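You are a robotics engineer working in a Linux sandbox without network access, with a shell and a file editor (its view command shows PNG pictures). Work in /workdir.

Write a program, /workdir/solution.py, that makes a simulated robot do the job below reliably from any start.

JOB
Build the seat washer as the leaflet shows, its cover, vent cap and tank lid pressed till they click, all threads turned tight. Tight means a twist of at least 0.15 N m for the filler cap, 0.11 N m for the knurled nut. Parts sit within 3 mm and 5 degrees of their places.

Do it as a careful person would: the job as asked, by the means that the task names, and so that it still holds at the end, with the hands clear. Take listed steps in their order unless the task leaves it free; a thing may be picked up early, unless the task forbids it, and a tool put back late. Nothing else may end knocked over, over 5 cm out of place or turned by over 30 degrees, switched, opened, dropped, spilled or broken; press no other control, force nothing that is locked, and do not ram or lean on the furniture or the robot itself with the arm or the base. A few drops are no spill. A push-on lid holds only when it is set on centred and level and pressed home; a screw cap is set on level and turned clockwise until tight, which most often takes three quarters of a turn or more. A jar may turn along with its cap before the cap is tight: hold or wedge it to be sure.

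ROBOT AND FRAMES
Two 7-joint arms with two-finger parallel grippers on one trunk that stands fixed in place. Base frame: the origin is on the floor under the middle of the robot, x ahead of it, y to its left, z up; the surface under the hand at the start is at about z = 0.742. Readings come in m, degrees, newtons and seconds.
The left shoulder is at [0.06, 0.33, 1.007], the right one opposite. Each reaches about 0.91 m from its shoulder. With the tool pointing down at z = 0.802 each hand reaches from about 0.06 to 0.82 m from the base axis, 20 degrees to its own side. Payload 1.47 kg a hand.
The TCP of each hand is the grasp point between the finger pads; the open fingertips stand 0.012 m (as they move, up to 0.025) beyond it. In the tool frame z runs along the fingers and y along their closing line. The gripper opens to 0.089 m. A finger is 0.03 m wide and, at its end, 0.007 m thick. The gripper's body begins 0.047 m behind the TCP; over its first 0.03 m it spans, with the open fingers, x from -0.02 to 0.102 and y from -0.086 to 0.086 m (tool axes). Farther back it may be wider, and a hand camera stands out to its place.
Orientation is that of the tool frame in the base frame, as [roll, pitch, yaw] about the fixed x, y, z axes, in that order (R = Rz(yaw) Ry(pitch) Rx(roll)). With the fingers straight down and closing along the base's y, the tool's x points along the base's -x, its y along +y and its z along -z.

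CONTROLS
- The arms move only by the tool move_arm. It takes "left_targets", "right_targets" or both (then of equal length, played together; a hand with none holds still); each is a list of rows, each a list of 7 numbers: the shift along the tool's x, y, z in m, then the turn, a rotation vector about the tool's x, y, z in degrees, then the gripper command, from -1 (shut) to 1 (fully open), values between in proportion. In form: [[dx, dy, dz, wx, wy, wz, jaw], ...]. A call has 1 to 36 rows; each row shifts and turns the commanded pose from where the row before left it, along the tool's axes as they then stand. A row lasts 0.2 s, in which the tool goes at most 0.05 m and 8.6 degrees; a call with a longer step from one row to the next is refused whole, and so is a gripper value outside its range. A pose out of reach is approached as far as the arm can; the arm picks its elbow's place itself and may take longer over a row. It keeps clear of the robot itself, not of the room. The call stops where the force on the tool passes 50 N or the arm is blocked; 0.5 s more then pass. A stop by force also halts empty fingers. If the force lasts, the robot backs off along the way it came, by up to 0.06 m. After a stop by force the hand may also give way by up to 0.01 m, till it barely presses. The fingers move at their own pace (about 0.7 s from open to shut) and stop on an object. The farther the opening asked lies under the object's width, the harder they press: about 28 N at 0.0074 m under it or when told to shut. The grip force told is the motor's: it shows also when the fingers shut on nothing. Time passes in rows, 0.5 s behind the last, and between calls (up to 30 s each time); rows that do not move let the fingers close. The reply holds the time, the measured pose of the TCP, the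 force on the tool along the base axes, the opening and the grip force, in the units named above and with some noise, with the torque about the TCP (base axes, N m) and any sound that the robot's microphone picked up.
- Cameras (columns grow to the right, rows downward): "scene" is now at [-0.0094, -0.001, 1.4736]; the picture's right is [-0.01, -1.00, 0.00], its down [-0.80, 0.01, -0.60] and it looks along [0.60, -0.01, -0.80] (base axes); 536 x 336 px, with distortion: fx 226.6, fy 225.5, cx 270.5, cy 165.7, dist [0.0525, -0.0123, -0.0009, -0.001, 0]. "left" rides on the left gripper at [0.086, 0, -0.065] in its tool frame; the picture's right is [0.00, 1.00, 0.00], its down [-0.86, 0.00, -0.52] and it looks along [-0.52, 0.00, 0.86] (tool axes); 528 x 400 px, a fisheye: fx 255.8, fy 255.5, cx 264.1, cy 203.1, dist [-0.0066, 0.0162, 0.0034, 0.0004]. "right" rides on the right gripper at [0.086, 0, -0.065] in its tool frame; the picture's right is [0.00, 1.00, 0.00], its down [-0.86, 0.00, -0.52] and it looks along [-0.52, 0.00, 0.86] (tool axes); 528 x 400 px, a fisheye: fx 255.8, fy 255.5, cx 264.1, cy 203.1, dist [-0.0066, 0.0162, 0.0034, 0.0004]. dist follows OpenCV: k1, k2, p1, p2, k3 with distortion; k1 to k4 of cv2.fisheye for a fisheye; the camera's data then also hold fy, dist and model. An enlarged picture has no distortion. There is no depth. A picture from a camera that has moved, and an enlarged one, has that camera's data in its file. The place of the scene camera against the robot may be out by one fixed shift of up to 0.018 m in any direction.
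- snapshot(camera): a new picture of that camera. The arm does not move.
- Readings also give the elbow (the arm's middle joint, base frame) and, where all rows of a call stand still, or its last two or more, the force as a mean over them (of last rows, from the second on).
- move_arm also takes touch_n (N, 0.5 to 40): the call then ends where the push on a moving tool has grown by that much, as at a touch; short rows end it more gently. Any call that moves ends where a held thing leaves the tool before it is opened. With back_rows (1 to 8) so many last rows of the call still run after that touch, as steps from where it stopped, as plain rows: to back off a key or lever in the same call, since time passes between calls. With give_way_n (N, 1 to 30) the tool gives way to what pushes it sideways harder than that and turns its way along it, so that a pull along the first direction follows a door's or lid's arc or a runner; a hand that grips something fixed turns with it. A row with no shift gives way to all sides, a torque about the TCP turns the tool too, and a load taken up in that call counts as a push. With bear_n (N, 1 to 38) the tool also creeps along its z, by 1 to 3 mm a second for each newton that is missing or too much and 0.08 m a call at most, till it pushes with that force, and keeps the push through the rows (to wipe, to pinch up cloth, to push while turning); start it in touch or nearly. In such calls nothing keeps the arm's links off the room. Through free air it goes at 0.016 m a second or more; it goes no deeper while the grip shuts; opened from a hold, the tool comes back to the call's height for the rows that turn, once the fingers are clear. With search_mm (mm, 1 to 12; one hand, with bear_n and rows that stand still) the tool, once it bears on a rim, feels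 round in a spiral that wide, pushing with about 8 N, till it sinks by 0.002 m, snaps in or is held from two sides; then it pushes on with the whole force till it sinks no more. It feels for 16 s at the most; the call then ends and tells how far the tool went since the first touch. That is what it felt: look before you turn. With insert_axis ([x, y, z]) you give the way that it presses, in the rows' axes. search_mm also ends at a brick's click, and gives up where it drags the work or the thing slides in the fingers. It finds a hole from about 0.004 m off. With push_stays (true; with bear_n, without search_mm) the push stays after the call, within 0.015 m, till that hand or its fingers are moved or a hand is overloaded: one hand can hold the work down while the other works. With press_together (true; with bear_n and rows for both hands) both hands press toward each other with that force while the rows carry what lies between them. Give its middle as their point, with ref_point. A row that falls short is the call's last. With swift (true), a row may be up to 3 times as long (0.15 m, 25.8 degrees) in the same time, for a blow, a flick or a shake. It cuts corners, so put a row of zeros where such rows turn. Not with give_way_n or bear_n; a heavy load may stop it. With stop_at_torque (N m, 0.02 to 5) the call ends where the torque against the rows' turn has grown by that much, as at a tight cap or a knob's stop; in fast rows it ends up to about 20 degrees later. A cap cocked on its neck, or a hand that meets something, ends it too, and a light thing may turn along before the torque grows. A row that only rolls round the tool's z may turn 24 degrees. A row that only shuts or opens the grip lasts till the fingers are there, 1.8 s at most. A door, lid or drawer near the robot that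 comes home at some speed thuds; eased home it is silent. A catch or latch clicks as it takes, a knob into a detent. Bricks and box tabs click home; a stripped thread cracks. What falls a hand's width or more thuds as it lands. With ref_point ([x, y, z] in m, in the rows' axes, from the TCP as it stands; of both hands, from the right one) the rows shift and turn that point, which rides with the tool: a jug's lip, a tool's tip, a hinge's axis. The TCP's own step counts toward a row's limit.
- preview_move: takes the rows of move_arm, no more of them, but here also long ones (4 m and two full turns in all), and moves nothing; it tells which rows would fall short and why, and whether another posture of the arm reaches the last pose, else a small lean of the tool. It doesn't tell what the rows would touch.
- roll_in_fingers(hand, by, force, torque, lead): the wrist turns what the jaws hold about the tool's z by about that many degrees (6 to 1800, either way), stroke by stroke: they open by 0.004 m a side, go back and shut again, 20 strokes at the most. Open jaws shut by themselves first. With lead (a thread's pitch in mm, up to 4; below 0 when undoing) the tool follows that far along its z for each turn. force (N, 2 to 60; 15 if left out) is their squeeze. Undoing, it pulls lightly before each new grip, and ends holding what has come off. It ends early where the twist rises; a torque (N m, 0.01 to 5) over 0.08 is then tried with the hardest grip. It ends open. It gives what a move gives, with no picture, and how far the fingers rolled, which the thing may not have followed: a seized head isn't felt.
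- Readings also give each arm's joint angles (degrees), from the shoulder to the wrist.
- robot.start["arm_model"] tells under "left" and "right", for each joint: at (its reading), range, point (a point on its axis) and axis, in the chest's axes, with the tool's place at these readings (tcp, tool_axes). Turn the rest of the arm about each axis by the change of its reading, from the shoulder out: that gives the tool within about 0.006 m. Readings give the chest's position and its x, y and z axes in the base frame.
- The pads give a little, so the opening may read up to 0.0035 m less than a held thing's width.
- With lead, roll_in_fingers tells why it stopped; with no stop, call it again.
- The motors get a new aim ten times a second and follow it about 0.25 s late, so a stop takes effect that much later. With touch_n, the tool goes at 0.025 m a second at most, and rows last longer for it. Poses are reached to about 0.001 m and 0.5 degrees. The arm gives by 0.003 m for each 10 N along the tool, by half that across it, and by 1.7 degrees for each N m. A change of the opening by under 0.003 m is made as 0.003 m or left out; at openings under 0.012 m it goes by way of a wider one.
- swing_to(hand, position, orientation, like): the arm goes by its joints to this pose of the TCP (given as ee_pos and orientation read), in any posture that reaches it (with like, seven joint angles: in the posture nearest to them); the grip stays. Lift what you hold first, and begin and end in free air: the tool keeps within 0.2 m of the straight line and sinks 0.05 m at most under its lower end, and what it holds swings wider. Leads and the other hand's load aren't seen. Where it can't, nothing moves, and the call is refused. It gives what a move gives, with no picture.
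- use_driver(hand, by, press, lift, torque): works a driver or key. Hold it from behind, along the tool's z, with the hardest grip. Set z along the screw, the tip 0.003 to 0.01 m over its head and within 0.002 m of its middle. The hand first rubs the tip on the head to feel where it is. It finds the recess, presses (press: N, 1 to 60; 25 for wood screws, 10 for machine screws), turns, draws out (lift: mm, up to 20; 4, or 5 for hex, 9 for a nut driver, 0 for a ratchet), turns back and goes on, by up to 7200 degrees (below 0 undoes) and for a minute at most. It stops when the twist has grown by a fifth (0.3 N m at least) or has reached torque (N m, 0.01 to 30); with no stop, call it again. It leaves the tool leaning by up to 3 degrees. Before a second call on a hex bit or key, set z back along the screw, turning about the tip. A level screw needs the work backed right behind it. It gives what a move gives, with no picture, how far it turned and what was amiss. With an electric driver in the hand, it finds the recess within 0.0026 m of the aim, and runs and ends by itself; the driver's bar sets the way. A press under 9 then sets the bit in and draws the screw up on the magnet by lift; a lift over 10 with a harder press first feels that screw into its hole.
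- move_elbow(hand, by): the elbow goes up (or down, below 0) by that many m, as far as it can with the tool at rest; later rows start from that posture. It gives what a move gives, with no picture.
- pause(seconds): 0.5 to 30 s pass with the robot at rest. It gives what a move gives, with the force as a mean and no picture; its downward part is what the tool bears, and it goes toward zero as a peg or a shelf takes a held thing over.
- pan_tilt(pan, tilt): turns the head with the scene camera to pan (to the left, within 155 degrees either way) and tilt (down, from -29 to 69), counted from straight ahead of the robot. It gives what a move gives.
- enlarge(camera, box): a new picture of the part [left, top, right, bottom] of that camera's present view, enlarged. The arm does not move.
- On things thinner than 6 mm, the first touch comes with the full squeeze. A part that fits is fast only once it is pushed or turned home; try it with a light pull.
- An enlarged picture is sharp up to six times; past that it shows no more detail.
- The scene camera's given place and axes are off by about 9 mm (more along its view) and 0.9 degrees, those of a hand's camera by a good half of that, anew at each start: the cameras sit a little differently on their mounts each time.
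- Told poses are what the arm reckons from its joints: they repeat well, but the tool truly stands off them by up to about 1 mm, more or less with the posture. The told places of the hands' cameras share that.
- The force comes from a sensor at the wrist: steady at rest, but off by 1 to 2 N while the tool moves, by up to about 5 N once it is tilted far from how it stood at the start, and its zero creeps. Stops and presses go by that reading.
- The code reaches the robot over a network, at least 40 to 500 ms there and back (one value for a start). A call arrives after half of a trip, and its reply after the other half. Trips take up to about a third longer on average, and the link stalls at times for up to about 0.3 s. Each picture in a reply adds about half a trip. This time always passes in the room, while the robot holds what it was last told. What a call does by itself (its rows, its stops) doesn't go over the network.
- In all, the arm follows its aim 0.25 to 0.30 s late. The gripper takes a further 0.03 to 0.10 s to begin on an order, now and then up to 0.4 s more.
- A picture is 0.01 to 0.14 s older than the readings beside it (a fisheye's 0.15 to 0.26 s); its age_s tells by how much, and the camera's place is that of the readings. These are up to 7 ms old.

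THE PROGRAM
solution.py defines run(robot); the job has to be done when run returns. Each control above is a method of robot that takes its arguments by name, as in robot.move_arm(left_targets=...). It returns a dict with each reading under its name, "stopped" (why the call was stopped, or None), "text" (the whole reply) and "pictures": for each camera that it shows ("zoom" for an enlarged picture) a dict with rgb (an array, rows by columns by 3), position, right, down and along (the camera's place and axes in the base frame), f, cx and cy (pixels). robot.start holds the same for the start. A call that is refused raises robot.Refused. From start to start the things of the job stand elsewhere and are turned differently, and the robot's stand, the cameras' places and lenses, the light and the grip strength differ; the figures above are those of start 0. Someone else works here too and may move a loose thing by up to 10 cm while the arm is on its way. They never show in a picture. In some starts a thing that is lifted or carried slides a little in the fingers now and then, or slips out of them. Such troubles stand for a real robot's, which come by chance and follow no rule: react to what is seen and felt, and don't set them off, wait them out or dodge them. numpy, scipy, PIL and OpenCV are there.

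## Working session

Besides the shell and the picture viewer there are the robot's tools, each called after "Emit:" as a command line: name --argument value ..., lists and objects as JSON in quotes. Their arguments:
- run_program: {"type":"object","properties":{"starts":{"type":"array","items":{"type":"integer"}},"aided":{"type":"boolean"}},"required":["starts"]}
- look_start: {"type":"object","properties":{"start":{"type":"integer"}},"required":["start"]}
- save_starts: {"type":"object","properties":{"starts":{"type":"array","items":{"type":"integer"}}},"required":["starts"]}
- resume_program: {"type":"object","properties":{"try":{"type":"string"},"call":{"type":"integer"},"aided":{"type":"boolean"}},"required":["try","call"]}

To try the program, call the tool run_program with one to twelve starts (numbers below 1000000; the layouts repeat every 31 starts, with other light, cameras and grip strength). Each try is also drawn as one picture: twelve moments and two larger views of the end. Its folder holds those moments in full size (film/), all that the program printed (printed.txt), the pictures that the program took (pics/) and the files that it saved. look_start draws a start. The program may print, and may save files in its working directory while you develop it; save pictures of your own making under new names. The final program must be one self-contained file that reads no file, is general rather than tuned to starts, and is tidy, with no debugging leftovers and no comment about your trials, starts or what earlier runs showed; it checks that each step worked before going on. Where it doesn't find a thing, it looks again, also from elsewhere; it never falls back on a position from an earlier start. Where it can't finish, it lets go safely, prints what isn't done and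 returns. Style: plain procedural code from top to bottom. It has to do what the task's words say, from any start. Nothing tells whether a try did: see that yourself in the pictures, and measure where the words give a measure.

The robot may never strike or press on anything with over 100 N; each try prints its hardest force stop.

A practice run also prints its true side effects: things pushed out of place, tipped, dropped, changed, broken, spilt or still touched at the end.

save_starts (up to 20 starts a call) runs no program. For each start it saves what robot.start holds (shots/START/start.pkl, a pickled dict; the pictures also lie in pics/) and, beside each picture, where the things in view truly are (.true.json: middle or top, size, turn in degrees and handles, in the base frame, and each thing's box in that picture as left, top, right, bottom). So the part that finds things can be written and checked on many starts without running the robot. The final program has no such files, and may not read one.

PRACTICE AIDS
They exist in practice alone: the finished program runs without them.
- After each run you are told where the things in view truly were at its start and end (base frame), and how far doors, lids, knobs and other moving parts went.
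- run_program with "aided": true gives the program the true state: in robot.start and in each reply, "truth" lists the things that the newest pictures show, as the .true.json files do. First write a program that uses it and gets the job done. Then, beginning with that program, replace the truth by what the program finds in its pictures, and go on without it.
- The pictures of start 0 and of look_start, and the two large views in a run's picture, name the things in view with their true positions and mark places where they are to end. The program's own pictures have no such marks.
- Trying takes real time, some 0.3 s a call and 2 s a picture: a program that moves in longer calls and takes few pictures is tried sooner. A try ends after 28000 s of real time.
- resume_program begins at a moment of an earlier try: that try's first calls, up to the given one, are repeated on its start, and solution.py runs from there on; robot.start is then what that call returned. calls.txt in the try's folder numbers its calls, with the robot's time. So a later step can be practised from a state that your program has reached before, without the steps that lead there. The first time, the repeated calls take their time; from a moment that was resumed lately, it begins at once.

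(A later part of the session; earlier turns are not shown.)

```bash
cd /workdir && ls && wc -l src/*
```

```text
ba.py
ba2.py
bench_c,d,e.pkl
bench_cur,a,b.pkl
bench_f.pkl
bench_g.pkl
bench_h,i.pkl
bench_off.pkl
build.py
bundle.py
cal0.npy
ctx.py
dev.py
dv.py
e.py
ed.py
edge0.py
fitbase.py
fitbase2.py
fitfinger.py
fitparts.py
lg.py
lib0.py
mont.py
o1.txt
o2.txt
o3.txt
pics
rollcal.pkl
rollcal.py
runs
scalecheck.py
shots
solution.py
sp.py
src
src_034
start0
t1.py
t10.py
t11.py
t12.py
t13.py
t14.py
t15.py
t16.py
t17.py
t18.py
t19.py
t2.py
t20.py
t3.py
t4.py
t5.py
t6.py
t7.py
t8.py
t9.py
v.png
v1.png
v2.png
var.py
x1.py
x2.py
xlib.py
  125 src/a_geometry.py
  120 src/b_models.py
   23 src/b_steps.py
  175 src/c_vision.py
  216 src/d_motion.py
  119 src/e_looking.py
  266 src/e_survey.py
  194 src/f_planning.py
  217 src/g_handling.py
  156 src/h_threads.py
   60 src/i_main.py
 1671 total
```

```bash
cd /workdir && cat src/a_geometry.py src/b_models.py src/b_steps.py
```

```text
"""Builds the seat washer in the order of its leaflet.

Every part has a small model of solids, edges and colours. The hand cameras are
first calibrated on their own fingers, then the models are matched to pictures
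to find the parts, to see how a part sits in the fingers and where it must go.
Lengths are in mm and angles in degrees; a pose is a 4 x 4 matrix.
"""
from collections import namedtuple

import cv2
import numpy as np
from scipy.spatial.transform import Rotation

X, Y, Z = np.eye(3)
FLOOR = 742   # the height of the table


# ---------------------------------------------------------------- poses

def shift(x=0.0, y=0.0, z=0.0):
    pose = np.eye(4)
    pose[:3, 3] = x, y, z
    return pose


def turn(vector, about=(0, 0, 0)):
    """A turn by a rotation vector about a point."""
    pose = np.eye(4)
    pose[:3, :3] = Rotation.from_rotvec(vector, degrees=True).as_matrix()
    pose[:3, 3] = about - pose[:3, :3] @ about
    return pose


def inverse(pose):
    return np.linalg.inv(pose)


def carry(pose, points):
    return np.asarray(points, float) @ pose[:3, :3].T + pose[:3, 3]


def turn_of(pose):
    return Rotation.from_matrix(pose[:3, :3]).as_rotvec(degrees=True)


def unit(vector):
    return vector / (np.linalg.norm(vector, axis=-1, keepdims=True) + 1e-12)


def wrap(angle):
    return (angle + 180) % 360 - 180


def bearing(vector):
    return np.degrees(np.arctan2(vector[1], vector[0]))


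def angle_between(a, b):
    return np.degrees(np.arccos(np.clip(unit(a) @ unit(b), -1, 1)))


def lean_of(pose):
    return angle_between(pose[:3, 2], Z)


def lying(pose):
    return lean_of(pose) > 30


def levelled(pose):
    """The pose with its z axis set upright."""
    return shift(*pose[:3, 3]) @ turn(Z * bearing(pose[:3, 0]))


# ---------------------------------------------------------------- shapes

def tube(radius, low, high, wall=999, at=(0, 0)):
    return [1, *at, radius, radius, low, high, wall]


def block(half_x, half_y, low, high, wall=999, at=(0, 0)):
    return [0, *at, half_x, half_y, low, high, wall]


def distance(solids, points):
    """Signed distance of points from a union of tubes and blocks."""
    is_round, x, y, half_x, half_y, low, high, wall = np.asarray(solids, float).T
    dx = np.abs(points[..., :1] - x)
    dy = np.abs(points[..., 1:2] - y)
    side = np.where(is_round > 0, np.hypot(dx, dy) - half_x, corner(dx - half_x, dy - half_y))
    side = np.maximum(side, -side - wall)
    return corner(side, np.maximum(low - points[..., 2:], points[..., 2:] - high)).min(-1)


def corner(a, b):
    return np.hypot(np.maximum(a, 0), np.maximum(b, 0)) + np.minimum(np.maximum(a, b), 0)


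def ring(radius, z, count=36, at=(0, 0)):
    """Edge samples, each a point and the edge's direction there."""
    a = (np.arange(count) + 0.5) * 2 * np.pi / count
    return np.c_[at[0] + radius * np.cos(a), at[1] + radius * np.sin(a), np.full(count, z),
                 -np.sin(a), np.cos(a), np.zeros(count)]


def line(a, b, count):
    a, b = np.array(a, float), np.array(b, float)
    share = np.linspace(0, 1, count + 2)[1:-1, None]
    return np.c_[a + share * (b - a), np.tile(unit(b - a), (count, 1))]


def oblong(half_x, half_y, z, count=10, at=(0, 0), cut=0):
    x, y = at
    sides = []
    for s in (-1, 1):
        sides.append(line((x - half_x + cut, y + s * half_y, z), (x + half_x - cut, y + s * half_y, z), count))
        sides.append(line((x + s * half_x, y - half_y + cut, z), (x + s * half_x, y + half_y - cut, z), count))
    return np.vstack(sides)


def posts(half_x, half_y, low, high, count=6):
    return np.vstack([line((s * half_x, t * half_y, low), (s * half_x, t * half_y, high), count)
                      for s in (-1, 1) for t in (-1, 1)])


# ---------------------------------------------------------------- the parts
# A part's frame has its origin in the middle of its foot and z up. "walls" are
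# round walls (radius, low, high and, if off the axis, x and y), whose outline depends on the point of view.

def shape(solids, edges, walls=()):
    solids, walls = np.array(solids, float), [(*wall, 0, 0)[:5] for wall in walls]
    return {"solids": solids, "edges": np.vstack(edges), "walls": walls, "height": solids[:, 6].max(),
            "radius": np.where(solids[:, 0] > 0, solids[:, 3] + np.hypot(solids[:, 1], solids[:, 2]),
                               np.hypot(*(np.abs(solids[:, 1:3]) + solids[:, 3:5]).T)).max()}


def span(model):
    """The radius of a ball round a shape's middle that holds all of it."""
    return np.hypot(model["radius"], np.abs(model["solids"][:, 5:7] - model["height"] / 2).max())


def joined(parts):
    """One shape made of several, each given with the place of its foot; all but the first lend it few edge samples."""
    strides = [1] + [max(len(model["edges"]) // 50, 1) for model, _ in parts[1:]]
    return shape(np.vstack([model["solids"] + (0, x, y, 0, 0, z, z, 0) for model, (x, y, z) in parts]),
                 [model["edges"][::stride] + (*place, 0, 0, 0) for (model, place), stride in zip(parts, strides)],
                 [np.add(wall, (0, z, z, x, y)) for model, (x, y, z) in parts for wall in model["walls"]])


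CLEAN_SIDE, DIRTY_SIDE, HOLDER, SWITCH = (-94, 0), (94, 0), (0, -52), (0, 50)
POCKETS = (CLEAN_SIDE, DIRTY_SIDE)
OBLONG = ("clean", "waste", "lid", "nozzle")   # the other parts are round

SHAPES = {
    "base": shape(
        [block(135, 70, 0, 24), tube(25.1, 22, 48, 3), tube(14, 22, 45.5, 3.6, HOLDER), block(14, 9, 22, 30, at=SWITCH)]
        + [block(34, 51, 22, 48, 3.8, at) for at in POCKETS] + [tube(5, 22, 31.5, at=at) for at in POCKETS]
        + [block(30, 5, 22, 32, at=(at[0], y)) for at in POCKETS for y in (-42.4, 42.4)],
        [oblong(135, 69.8, 22.6, 14, cut=12), ring(22.7, 48.2), ring(24.95, 48.2),
         ring(10.3, 44.9, 20, HOLDER), ring(14, 46, 20, HOLDER)]
        + [oblong(30.1, 47.1, 48, 12, at) for at in POCKETS] + [oblong(33.9, 50.7, 48, 12, at) for at in POCKETS]
        + [ring(4.55, 31.6, 16, at) for at in POCKETS]),
    "seal": shape([tube(12.9, 0, 8.5, 7)], [ring(12.95, 8.6, 48), ring(5.9, 7.9), ring(13, 1.2)], [(12.95, 1, 8.5)]),
    "boot": shape([tube(21.3, 0, 36, 2.7), tube(21, 0, 4)],
                  [ring(21.3, 35.9, 60), ring(18.2, 35, 48), ring(21.2, 1.3)], [(21.3, 2, 35)]),
    "motor": shape([tube(17.8, 0, 54), tube(6, 54, 56.5), tube(2.9, 56, 81)],
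                   [ring(17.8, 52.6, 48), ring(6, 54.5, 20), ring(3, 79.7, 12), ring(18, 2.4)],
                   [(17.7, 4, 52), (3, 58, 79)]),
    "impeller": shape([tube(23.4, 0, 12, 20)],
                      [ring(23.55, 12, 60), ring(11.75, 12), ring(8.05, 12, 24), ring(2.9, 11.9, 16), ring(23.3, 0.2)]),
    "nut": shape([tube(10.8, 0, 13, 7.4)], [ring(10.75, 13, 48), ring(3, 12.9, 24), ring(10.7, 0.5)], [(10.7, 0, 13)]),
    "cover": shape([tube(28.9, 0, 96.5, 3), tube(25.8, 96, 104, 3.5), tube(26, 92, 95)],
                   [ring(25.9, 104, 48), ring(22.6, 104, 48), ring(28.8, 96.2, 48), ring(28.6, 0.5, 48)],
                   [(28.9, 1, 88), (28.9, 88, 96), (25.85, 98, 103.5)]),
    "foam": shape([tube(21.7, 0, 16.9), tube(20.6, 16, 18)], [ring(21.7, 16.9, 60), ring(21.8, 0.9)], [(21.7, 1, 16)]),
    "vent": shape([tube(29.2, 0, 21), tube(28.2, 20, 22)],
                  [ring(29.3, 21, 48), ring(29.3, 0)] + [ring(r, 22.1, 20) for r in (21.2, 18.7, 15.85, 13.4, 10.55, 8.1)],
                  [(29.35, 1, 21)]),
    "clean": shape([block(29.2, 46.2, 0, 94.4), tube(16, 94, 114, 4)],
                   [oblong(29.2, 46.15, 94.1, 12, cut=3), oblong(29, 46.15, 1.2, 6, cut=3), posts(29, 45.7, 2, 93),
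                    ring(16.05, 114.2), ring(12, 113.2), ring(16.1, 96.8)], [(16.1, 97, 114)]),
    "strainer": shape([tube(10.6, 0, 15), tube(15.4, 15, 22.4), tube(14.8, 22, 23)],
                      [ring(15.4, 22.7, 48), ring(15.4, 15), ring(11, 0, 20)] + [ring(r, 23.2, 20) for r in (11.3, 9.9, 8.2, 6.9)],
                      [(15.4, 15, 22)]),
    "cap": shape([tube(20.8, 0, 23), tube(20, 22, 24)], [ring(20, 24, 24), ring(20.9, 23, 60), ring(20.7, 0.8)],
                 [(20.8, 1, 23)]),
    "waste": shape([block(29.2, 46.2, 0, 96, 2.8), tube(6.7, 0, 69), tube(4.5, 69, 87)],
                   [oblong(29.2, 46.2, 95.9, 12), oblong(26.3, 43.4, 96, 8), oblong(29.1, 46.1, 0.5, 6),
                    posts(29.15, 46.1, 2, 95), ring(4.5, 87, 16)], [(4.5, 70, 86)]),
    "float": shape([tube(14.9, 0, 18, 9.7)], [ring(14.9, 18, 48), ring(5.1, 17.1), ring(14.8, 1.3)], [(14.9, 0, 18)]),
    "lid": shape([block(26, 43, 0, 6), block(29, 46, 6.5, 11.6), block(7.8, 25.4, 11, 26.8)],
                 [oblong(29.1, 45.9, 11.5, 12, cut=2), oblong(29.5, 46.5, 7.8, 12, cut=2), oblong(7.7, 25.5, 26.9, 8, cut=2)]),
    "nozzle": shape([tube(9.5, 0, 45), block(18, 7.7, 45, 62), block(26.6, 7.7, 62, 79), block(25, 4.1, 79, 87.5)],
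                    [oblong(25, 4.1, 87.4, 8), oblong(25.1, 4.1, 79.9, 8), oblong(26.7, 7.9, 78.7, 6, cut=2), ring(9.7, 0.5, 20)]
                    + [line((s * 9.8, t * 7.7, 45), (s * 27, t * 7.7, 72.4), 6) for s in (-1, 1) for t in (-1, 1)],
                    [(9.5, 1, 40)]),
    "stand": shape([tube(22.2, 0, 5), tube(15, 5, 26.5, 4.5)], [ring(22.2, 4.7), ring(15, 26.4), ring(10.5, 26.4)],
                   [(15, 6, 26)]),
}


# ---------------------------------------------------------------- the hand

FULLY_OPEN = 88.8
CAMERA_MOUNT = np.array([[0, -0.8558, -0.5173, 86.3], [1, 0, 0, 0], [0, -0.5173, 0.8558, -64.4], [0, 0, 0, 1]])
FINGER_OFFSET = shift(-0.18, 0.15, -1.1) @ turn((0, 0.3, 0.14))   # where the fingers' outline lies against the tool


def fingertip(gap):
    """How far the fingertips stand beyond the TCP; the linkage swings them out as they close."""
    return np.sqrt(55 ** 2 - (gap / 2 - 9) ** 2) - 29.9


def hand_shape(gap):
    """The fingers and the body as the hand's own camera sees them."""
    tip, edges = fingertip(gap), []
    solids = [block(20, 50, -120, -47), block(37, 50, -300, -77), block(13, 18, -110, -73, at=(-41, 0))]
    for s in (-1, 1):
        pad = s * gap / 2
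        solids += [block(15.5, 3.5, tip - 38, tip, at=(0, pad + s * 3.5)),
                   block(7, 4, tip - 38, tip - 8, at=(0, pad + s * 10.5)),
                   block(15, 18, tip - 70, tip - 35, at=(0, pad + s * 18))]
        edges += [line((14.32, pad + s * 3, tip), (14.32, pad + s * 6.5, tip), 8),
                  line((15.65, pad + s * 7.03, tip - 2), (15.65, pad + s * 7.03, tip - 13), 10),
                  line((12, pad, tip - 1), (-12, pad, tip - 1), 12),
                  line((-14.38, pad, tip - 3.5), (-14.38, pad, tip - 31.5), 12)]
        if gap < 30:
            edges += [line((6.73, pad + s * 14.29, tip - 10.5), (6.73, pad + s * 14.29, tip - 23.5), 8),
                      line((13.37, pad + s * 0.2, tip - 1), (13.37, pad + s * 1.6, tip - 1), 3)]
    return shape(solids, edges)


def hand_balls(gap):
    """Balls (x, y, z, radius) that fill the hand: fingers, linkage, body, wrist and camera."""
    tip, balls = fingertip(gap), []
    for s in (-1, 1):
        pad = s * gap / 2
        balls += [(x, pad + s * 3.5, tip - z, 3.5) for x in (-12.5, -4, 4, 12.5) for z in (3.5, 14, 26)]
        balls += [(x, pad + s * 10, tip - z, 4.5) for x in (-3, 3) for z in (13, 25)]
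        balls += [(x, pad + s * y, tip - z, r) for x in (-7, 7) for y, z, r in ((9, 41, 9), (19, 52, 10), (30, 62, 12))]
        balls += [(x, s * y, -62, 15) for x in (-6, 6) for y in (12, 36)] + [(0, s * 13, -110, 38)]
    balls += [(0, 0, -150, 42), (0, 0, -195, 44), (0, 0, -247, 62), (88, 0, -68, 19), (60, 0, -90, 10), (-41, 0, -88, 19)]
    return np.array(balls)


# ---------------------------------------------------------------- the leaflet
# Each step: the part, what it sits on, its place there, how far above that place it first meets
# anything and how far above it comes to rest, the push that gets it there, and how it is made fast.

Step = namedtuple("Step", "name parent place entry rest push fastening")
STEPS = [
    Step("first seal", "base", (*CLEAN_SIDE, 24), 8, 0, 6, None),
    Step("second seal", "base", (*DIRTY_SIDE, 24), 8, 0, 6, None),
    Step("boot", "base", (0, 0, 24), 26, 0, 8, None),
    Step("motor", "boot", (0, 0, 4), 32, 0, 10, None),
    Step("impeller", "motor", (0, 0, 57.5), 24, 0, 8, None),
    Step("nut", "motor", (0, 0, 69.5), 12, 5.7, 4, "thread"),
    Step("cover", "base", (0, 0, 24), 86, 1.5, 10, "click"),
    Step("foam", "cover", (0, 0, 96), 8, 0, 4, None),
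    Step("vent", "cover", (0, 0, 97), 18, 1.5, 10, "click"),
    Step("clean", "base", (*CLEAN_SIDE, 32.7), 16, 0, 10, None),
    Step("strainer", "clean", (0, 0, 99), 15, 0, 5, None),
    Step("cap", "clean", (0, 0, 102), 21, 9, 5, "thread"),
    Step("waste", "base", (*DIRTY_SIDE, 32.7), 16, 0, 10, None),
    Step("float", "waste", (0, 0, 66), 31, 0, 4, None),
    Step("lid", "waste", (0, 0, 90), 7, 1, 10, "click"),
    Step("nozzle", "base", (*HOLDER, 24), 23, 0, 8, None),
]
```

```bash
cd /workdir && cat src/c_vision.py src/d_motion.py
```

```text
# ---------------------------------------------------------------- matching models to pictures
# A picture is an enlarged (pinhole) view with the camera's pose and the hand it rides on.

def pixels(picture, points):
    local = carry(inverse(picture["camera"]), points)
    return local[..., :2] / np.maximum(local[..., 2:], 1.0) * picture["f"] + picture["centre"]


def sample(image, at):
    at = np.asarray(at, np.float32)
    flat = at.reshape(-1, at.shape[-2], 2)
    found = [cv2.remap(image, flat[k:k + 30000], None, cv2.INTER_LINEAR, borderMode=cv2.BORDER_REPLICATE)
             for k in range(0, len(flat), 30000)]
    return np.concatenate(found).reshape(at.shape[:-1] + image.shape[2:])


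def in_frame(picture, at):
    return ((at > 3) & (at < np.array(picture["rgb"].shape[1::-1]) - 4)).all(-1)


def pixels_per_mm(picture, point):
    return picture["f"] / max(carry(inverse(picture["camera"]), point)[2], 30)


def develop(picture):
    """Adds a smoothed copy with the shadows lifted, and its level of noise."""
    tone = cv2.GaussianBlur(16 * np.sqrt(picture["rgb"].astype(np.float32) + 8), (0, 0), 0.8)
    noise = np.median(np.linalg.norm(np.diff(tone, axis=1), axis=2))
    return dict(picture, tone=tone, noise=max(noise, 0.6), fields={})


def unhidden(points, eye, model, pose, margin):
    """Which points are seen from the eye past a body, found by marching along the lines of sight."""
    points, eye = carry(inverse(pose), points), carry(inverse(pose), eye)
    ray, length = unit(eye - points), np.linalg.norm(eye - points, axis=1)
    to_middle = Z * model["height"] / 2 - points
    nearest = np.clip((to_middle * ray).sum(1), 0, length)
    size = span(model)
    live = np.flatnonzero(np.linalg.norm(to_middle - nearest[:, None] * ray, axis=1) < size)
    seen, gone = np.ones(len(points), bool), np.full(len(points), 0.8)
    for _ in range(45):
        if not len(live):
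            break
        gap = distance(model["solids"], points[live] + ray[live] * gone[live, None])
        seen[live[gap < margin]] = False
        gone[live] += np.maximum(gap, 0.7)
        live = live[(gap >= margin) & (gone[live] < np.minimum(length[live] - 20, nearest[live] + size))]
    return seen


def outline(picture, model, pose, others):
    """The model's edge samples that the picture should show."""
    eye = picture["camera"][:3, 3]
    edges = [model["edges"]]
    for radius, low, high, x, y in model["walls"]:
        local = carry(inverse(pose), eye) - (x, y, 0)
        if np.hypot(*local[:2]) > 1.5 * radius:
            for s in (-1, 1):
                a = np.arctan2(local[1], local[0]) + s * np.arccos(radius / np.hypot(*local[:2]))
                foot = radius * np.array([np.cos(a), np.sin(a), 0]) + (x, y, 0)
                edges.append(line(foot + Z * low, foot + Z * high, int(np.clip((high - low) / 3, 3, 20))))
    edges = np.vstack(edges)
    edges = edges[in_frame(picture, pixels(picture, carry(pose, edges[:, :3])))]
    if others is None:
        return edges
    edges = edges[unhidden(carry(pose, edges[:, :3]), eye, model, pose, -0.35)]
    for body, place in [(hand_shape(picture["gap"]), picture["tool"] @ FINGER_OFFSET), *others]:
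        edges = edges[unhidden(carry(pose, edges[:, :3]), eye, body, place, -0.1)]
    return edges


def edge_normals(picture, pose, edges):
    at = pixels(picture, carry(pose, edges[:, :3]))
    along = unit(pixels(picture, carry(pose, edges[:, :3] + 0.1 * edges[:, 3:])) - at)
    return at, along[:, ::-1] * (1, -1)


def edge_field(picture, level):
    """The direction of edges (as a doubled angle) in the picture made smaller by 2 ** (level / 2)."""
    if level not in picture["fields"]:
        factor = 2 ** (-level / 2)
        small = cv2.resize(picture["tone"], None, fx=factor, fy=factor, interpolation=cv2.INTER_AREA)
        dx, dy = cv2.Sobel(small, -1, 1, 0) / 8, cv2.Sobel(small, -1, 0, 1) / 8
        xx, yy, xy = (dx * dx).sum(2), (dy * dy).sum(2), (dx * dy).sum(2)
        field = np.dstack([xx - yy, 2 * xy]) / (xx + yy + 25 + 4 * np.median(xx + yy))[..., None]
        field[[0, -1]], field[:, [0, -1]] = 0, 0
        picture["fields"][level] = cv2.GaussianBlur(field, (0, 0), 0.7), factor
    return picture["fields"][level]


def sweep(pictures, model, poses, shifts, step, others=()):
    """Tries each pose with each shift and returns the one whose edges run most like the pictures', with its score."""
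    best = (0, poses[0])
    for pose in poses:
        total, count = np.zeros(len(shifts)), 0
        for picture in pictures:
            edges = outline(picture, model, pose, others)
            if len(edges) < 8:
                continue
            scale = pixels_per_mm(picture, carry(pose, Z * model["height"]))
            field, factor = edge_field(picture, max(0, int(round(2 * np.log2(scale * step / 1.3)))))
            normal = edge_normals(picture, pose, edges)[1]
            wanted = np.c_[normal[:, 0] ** 2 - normal[:, 1] ** 2, 2 * normal[:, 0] * normal[:, 1]]
            at = pixels(picture, carry(pose, edges[:, :3]) + shifts[:, None])
            total += (sample(field, (at + 0.5) * factor - 0.5) * wanted).sum((1, 2))
            count += len(edges)
        if count and total.max() / count > best[0]:
            best = (total.max() / count, shift(*shifts[total.argmax()]) @ pose)
    return best


def grid(step, *spans):
    """Shifts on a grid; each span is a direction and how far to go along it either way."""
    shifts = np.zeros((1, 3))
    for direction, reach in spans:
        count = int(np.ceil(reach / step))
        shifts = (shifts[:, None] + np.arange(-count, count + 1)[:, None] * step * direction).reshape(-1, 3)
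    return shifts


def nearest_edges(picture, at, normal, window):
    """For each sample: how far along its normal the likeliest edge lies, in pixels, and its strength."""
    steps = np.arange(-np.ceil(window) - 1, np.ceil(window) + 1.1, 0.5)
    spots = at[:, None] + normal[:, None] * steps[:, None]
    along = normal[:, None, ::-1] * (1, -1)
    profile = sum(sample(picture["tone"], spots + k * along) for k in (-1.2, 0, 1.2)) / 3
    slope, steps = np.linalg.norm(profile[:, 2:] - profile[:, :-2], axis=2), steps[1:-1]
    peaks = (slope[:, 1:-1] > slope[:, :-2]) & (slope[:, 1:-1] >= slope[:, 2:])
    merit = peaks * np.minimum(slope[:, 1:-1], 25) ** 0.7 * np.exp(-1.5 * (steps[1:-1] / window) ** 2)
    rows, k = np.arange(len(at)), merit.argmax(1) + 1
    before, top, after = slope[rows, k - 1], slope[rows, k], slope[rows, k + 1]
    between = 0.25 * (before - after) / np.minimum(before - 2 * top + after, -1e-6)
    return steps[k] + np.clip(between, -0.25, 0.25), top * (merit.max(1) > 0) / picture["noise"]


def refine(views, pose, slack, others=(), axes=np.eye(3), expected=None, windows=(1.5, 1.0, 0.6, 0.4, 0.4)):
    """Fits a pose to the edges in views, which are pairs of a picture and a model.

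    slack tells how far the pose may stray from the expected one: three shifts along
    the axes and three turns about them. Returns the pose, the share of the model's
    edges that were found, and how many were in view.
    """
    expected = pose if expected is None else expected
    middle = Z * views[0][1]["height"] * 0.7
    share, count = 0.0, 0
    for window in windows:
        pivot, rows, found = carry(pose, middle), [], []
        for picture, model in views:
            edges = outline(picture, model, pose, others)
            if not len(edges):
                continue
            scale = pixels_per_mm(picture, pivot)
            at, normal = edge_normals(picture, pose, edges)
            miss, strength = nearest_edges(picture, at, normal, max(window * scale, 1.5))
            points = carry(pose, edges[:, :3])
            moves = [np.broadcast_to(a, points.shape) for a in axes.T] + [np.cross(np.radians(a), points - pivot) for a in axes.T]
            slopes = np.array([((pixels(picture, points + 0.01 * m) - at) * normal).sum(1) * 100 for m in moves]).T
            scatter = np.hypot(0.3, 0.1 * scale)
            rows.append(np.c_[slopes / scatter, miss / scatter, np.clip((strength - 1.5) / 3, 0, 1)])
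            found.append((strength > 2.2) & (np.abs(miss) < 2.5 * scatter))
        if not rows:
            return pose, 0.0, 0
        rows, found = np.vstack(rows), np.concatenate(found)
        share, count = found.mean(), len(found)
        slopes, miss, trust = rows[:, :6], rows[:, 6], rows[:, 7] * min(1, 60 / count)
        strayed = np.r_[(pivot - carry(expected, middle)) @ axes, turn_of(pose @ inverse(expected)) @ axes]
        stiffness, change = 1 / np.square(slack), np.zeros(6)
        for _ in range(6):
            weight = trust / (1 + ((miss - slopes @ change) / (1 + 2 * window)) ** 2) ** 2
            change = np.linalg.solve(slopes.T * weight @ slopes + np.diag(stiffness),
                                     slopes.T * weight @ miss - stiffness * strayed)
        pose = shift(*axes @ change[:3]) @ turn(axes @ change[3:], pivot) @ pose
    return pose, share, count


# ---------------------------------------------------------------- moving the arms

SIDE = {"left": 1, "right": -1}
HIGH = 250    # the height over the table at which an empty hand travels
OVER_ALL = 130   # the height at which it clears any loose part
now = {}      # the robot, its last reply, the cameras' mounts, the openings asked for, what is held and was heard
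things = {}   # name -> kind, pose and whether it has been fitted to the washer


class Trouble(Exception):
    """A step went wrong and has to be tried afresh."""


def call(control, **arguments):
    reply = getattr(now["robot"], control)(**arguments)
    if "clock" in reply:
        now["reply"] = reply
    now["heard"] += str(reply.get("heard") or "")
    return reply


def aim(hand):
    """The pose that the hand was last told, which its rows count from; it follows that more truly than it reads."""
    told = now["told"].get(hand)
    return told if told is not None and miss(hand, told) < 1.6 else tool(hand)


def tool(hand):
    pose = shift(*np.array(now["reply"][hand + "_ee_pos"]) * 1000)
    pose[:3, :3] = Rotation.from_euler("xyz", now["reply"][hand + "_orientation"], degrees=True).as_matrix()
    return pose


def opening(hand):
    return now["reply"][hand + "_finger_gap"] * 1000


def shoulder(hand):
    return np.array([60, 330 * SIDE[hand], 1007])


def pointing(heading, tilt):
    """The fingers down with the camera toward the heading, and tilted to point that way."""
    return turn(Z * heading) @ turn(-Y * tilt) @ turn(X * 180)


def outward(hand, poses):
    """The bearing of the wrist from the shoulder."""
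    return bearing((poses[..., :3, 3] - 247 * poses[..., :3, 2] - shoulder(hand)).T)


def wrist_roll(hand, poses):
    """How far the hand is rolled from the middle of its range, where the camera faces outward."""
    return wrap(bearing(poses[..., :3, 1].T) + 90 - outward(hand, poses))


def spare_reach(hand, poses):
    along = poses[..., :3, 2]
    to_wrist = poses[..., :3, 3] - 247 * along - shoulder(hand)
    height = (to_wrist * along).sum(-1)
    return 648.9 - np.hypot(np.linalg.norm(to_wrist - height[..., None] * along, axis=-1) - 76, height)


def leaned(hand, pose):
    """The pose, leaned outward about the TCP as far as it takes to reach it."""
    axis = np.cross(unit((pose[:3, 3] - shoulder(hand)) * (1, 1, 0)), Z)
    for _ in range(40):
        if spare_reach(hand, pose) > 6:
            break
        pose = turn(axis, pose[:3, 3]) @ pose
    return pose


def roll_between(hand, start, end):
    """The turn about the upright from one pose to another, the way round that keeps the wrist off its stop."""
    roll = wrist_roll(hand, end) - wrist_roll(hand, start) + outward(hand, end) - outward(hand, start)
    return roll if abs(wrap(roll)) > 40 else wrap(roll)


def between(hand, start, end, share):
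    roll = roll_between(hand, start, end)
    pose = turn(Z * roll * share) @ turn(turn_of(turn(-Z * roll) @ end @ inverse(start)) * share) @ start
    pose[:3, 3] = start[:3, 3] + share * (end[:3, 3] - start[:3, 3])
    return pose


def way(hand, start, end, step, bend):
    """The poses of the rows from start to end, at most step and bend apart."""
    count = int(max(np.linalg.norm(end[:3, 3] - start[:3, 3]) / step, abs(roll_between(hand, start, end)) / bend)) + 1
    while True:
        poses = [start] + [leaned(hand, between(hand, start, end, k / count)) for k in range(1, count)] + [end]
        if count > 100 or all(np.linalg.norm(turn_of(b @ inverse(a))) < bend for a, b in zip(poses, poses[1:])):
            return poses[1:]
        count += 1


def row(hand, change=np.eye(4)):
    jaw = np.clip(2 * now["asked"][hand] / FULLY_OPEN - 1, -1, 1)
    return [float(value) for value in (*change[:3, 3] / 1000, *turn_of(change), jaw)]


def move(hand, *goals, step=45, bend=8.4, rest=0, **options):
    """Moves through the goals, then rests for some rows. Returns the reply."""
    poses = [aim(hand)]
    for goal in goals:
        poses += way(hand, poses[-1], goal, step, bend)
    rows = [row(hand, inverse(a) @ b) for a, b in zip(poses, poses[1:])] + [row(hand)] * rest
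    for first in range(0, len(rows), 36):
        reply = call("move_arm", **{hand + "_targets": rows[first:first + 36]}, **options)
        if reply["stopped"]:
            break
    now["told"][hand] = None if reply["stopped"] else poses[-1]
    return reply


def miss(hand, goal):
    """How far the tool is from the goal, counting a degree as a millimetre."""
    change = inverse(tool(hand)) @ goal
    return np.linalg.norm(np.r_[change[:3, 3], turn_of(change)])


def go(hand, *goals, step=45, within=2, **options):
    """Moves through free air and makes sure that the tool has come that near the last goal."""
    for _ in range(3):
        stopped = move(hand, *goals, step=step, rest=2, **options)["stopped"]
        if now["held"] and not holding(now["held"].hand, now["held"].pinch):
            raise Trouble("it slipped out of the fingers")
        if stopped and "left the tool" not in stopped:
            now["lost"] = "base"
            raise Trouble("the arm was stopped on its way")
        if not stopped:
            goals = goals[-1:]
            if miss(hand, goals[0]) < within:
                return
    if miss(hand, goals[-1]) > within + 2:
        raise Trouble("the arm can't reach there")


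def lower(hand, *goals):
    """Lowers the open fingers, feeling for what might be in their way."""
    move(hand, *goals, step=5, rest=2, touch_n=5)
    if miss(hand, goals[-1]) > 3:
        raise Trouble("the fingers met something")


def holding(hand, pinch):
    least = max(pinch.width - pinch.squeeze - 1, 0.7 * pinch.width - 2)
    return least < opening(hand) < pinch.width + 3 and now["reply"][hand + "_grasp_force"] > 0.5


def grip(hand, *gaps):
    """Sets the fingers to one opening after the other and lets them come to rest."""
    rows = []
    for now["asked"][hand] in gaps:
        rows += [row(hand)] * 2
    call("move_arm", **{hand + "_targets": rows + [row(hand)]})


def take_hold(hand, pinch):
    """Shuts the fingers on something, the last of the way gently."""
    grip(hand, max(pinch.width + 2, 13), pinch.width - pinch.squeeze)
    if not holding(hand, pinch):
        raise Trouble("the fingers missed it")


def raised(pose, by):
    return shift(z=by) @ pose


def at_height(hand, pose, height):
    return leaned(hand, raised(pose, FLOOR + height - pose[2, 3]))


def withdraw(hand):
    """Takes the empty hand straight up to where it can travel."""
    if tool(hand)[2, 3] < FLOOR + HIGH - 10:
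        height = max(HIGH, tool(hand)[2, 3] - FLOOR + 60)
        go(hand, leaned(hand, raised(tool(hand), 60)), at_height(hand, tool(hand), height), within=20)


def swing_to(hand, pose):
    """Swings the hand by its joints to a pose, with the elbow up. Returns whether the arm found a way."""
    like = [-SIDE[hand] * outward(hand, pose), -10, 0, 100, 0, 60, SIDE[hand] * wrist_roll(hand, pose)]
    orientation = Rotation.from_matrix(pose[:3, :3]).as_euler("xyz", degrees=True)
    try:
        call("swing_to", hand=hand, position=(pose[:3, 3] / 1000).tolist(), orientation=orientation.tolist(),
             like=[float(angle) for angle in like])
    except now["robot"].Refused:
        return False
    now["told"][hand] = pose
    return True


def swing(hand, pose):
    """Takes the empty hand high over the table to a pose, if need be in several stages."""
    withdraw(hand)
    for share in (0.5, 0.35, 0.65, 0.2):
        if swing_to(hand, pose):
            return
        swing_to(hand, leaned(hand, between(hand, tool(hand), pose, share)))
    go(hand, pose)


def park(hand):
    pose = shift(380, 500 * SIDE[hand], FLOOR + 300) @ pointing(0, 14)
    if miss(hand, pose) > 30:
        swing(hand, pose)


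def other(hand):
    return "left" if hand == "right" else "right"


def take_turn(hand):
    """Gets the other hand out of this one's way."""
    park(other(hand))
```

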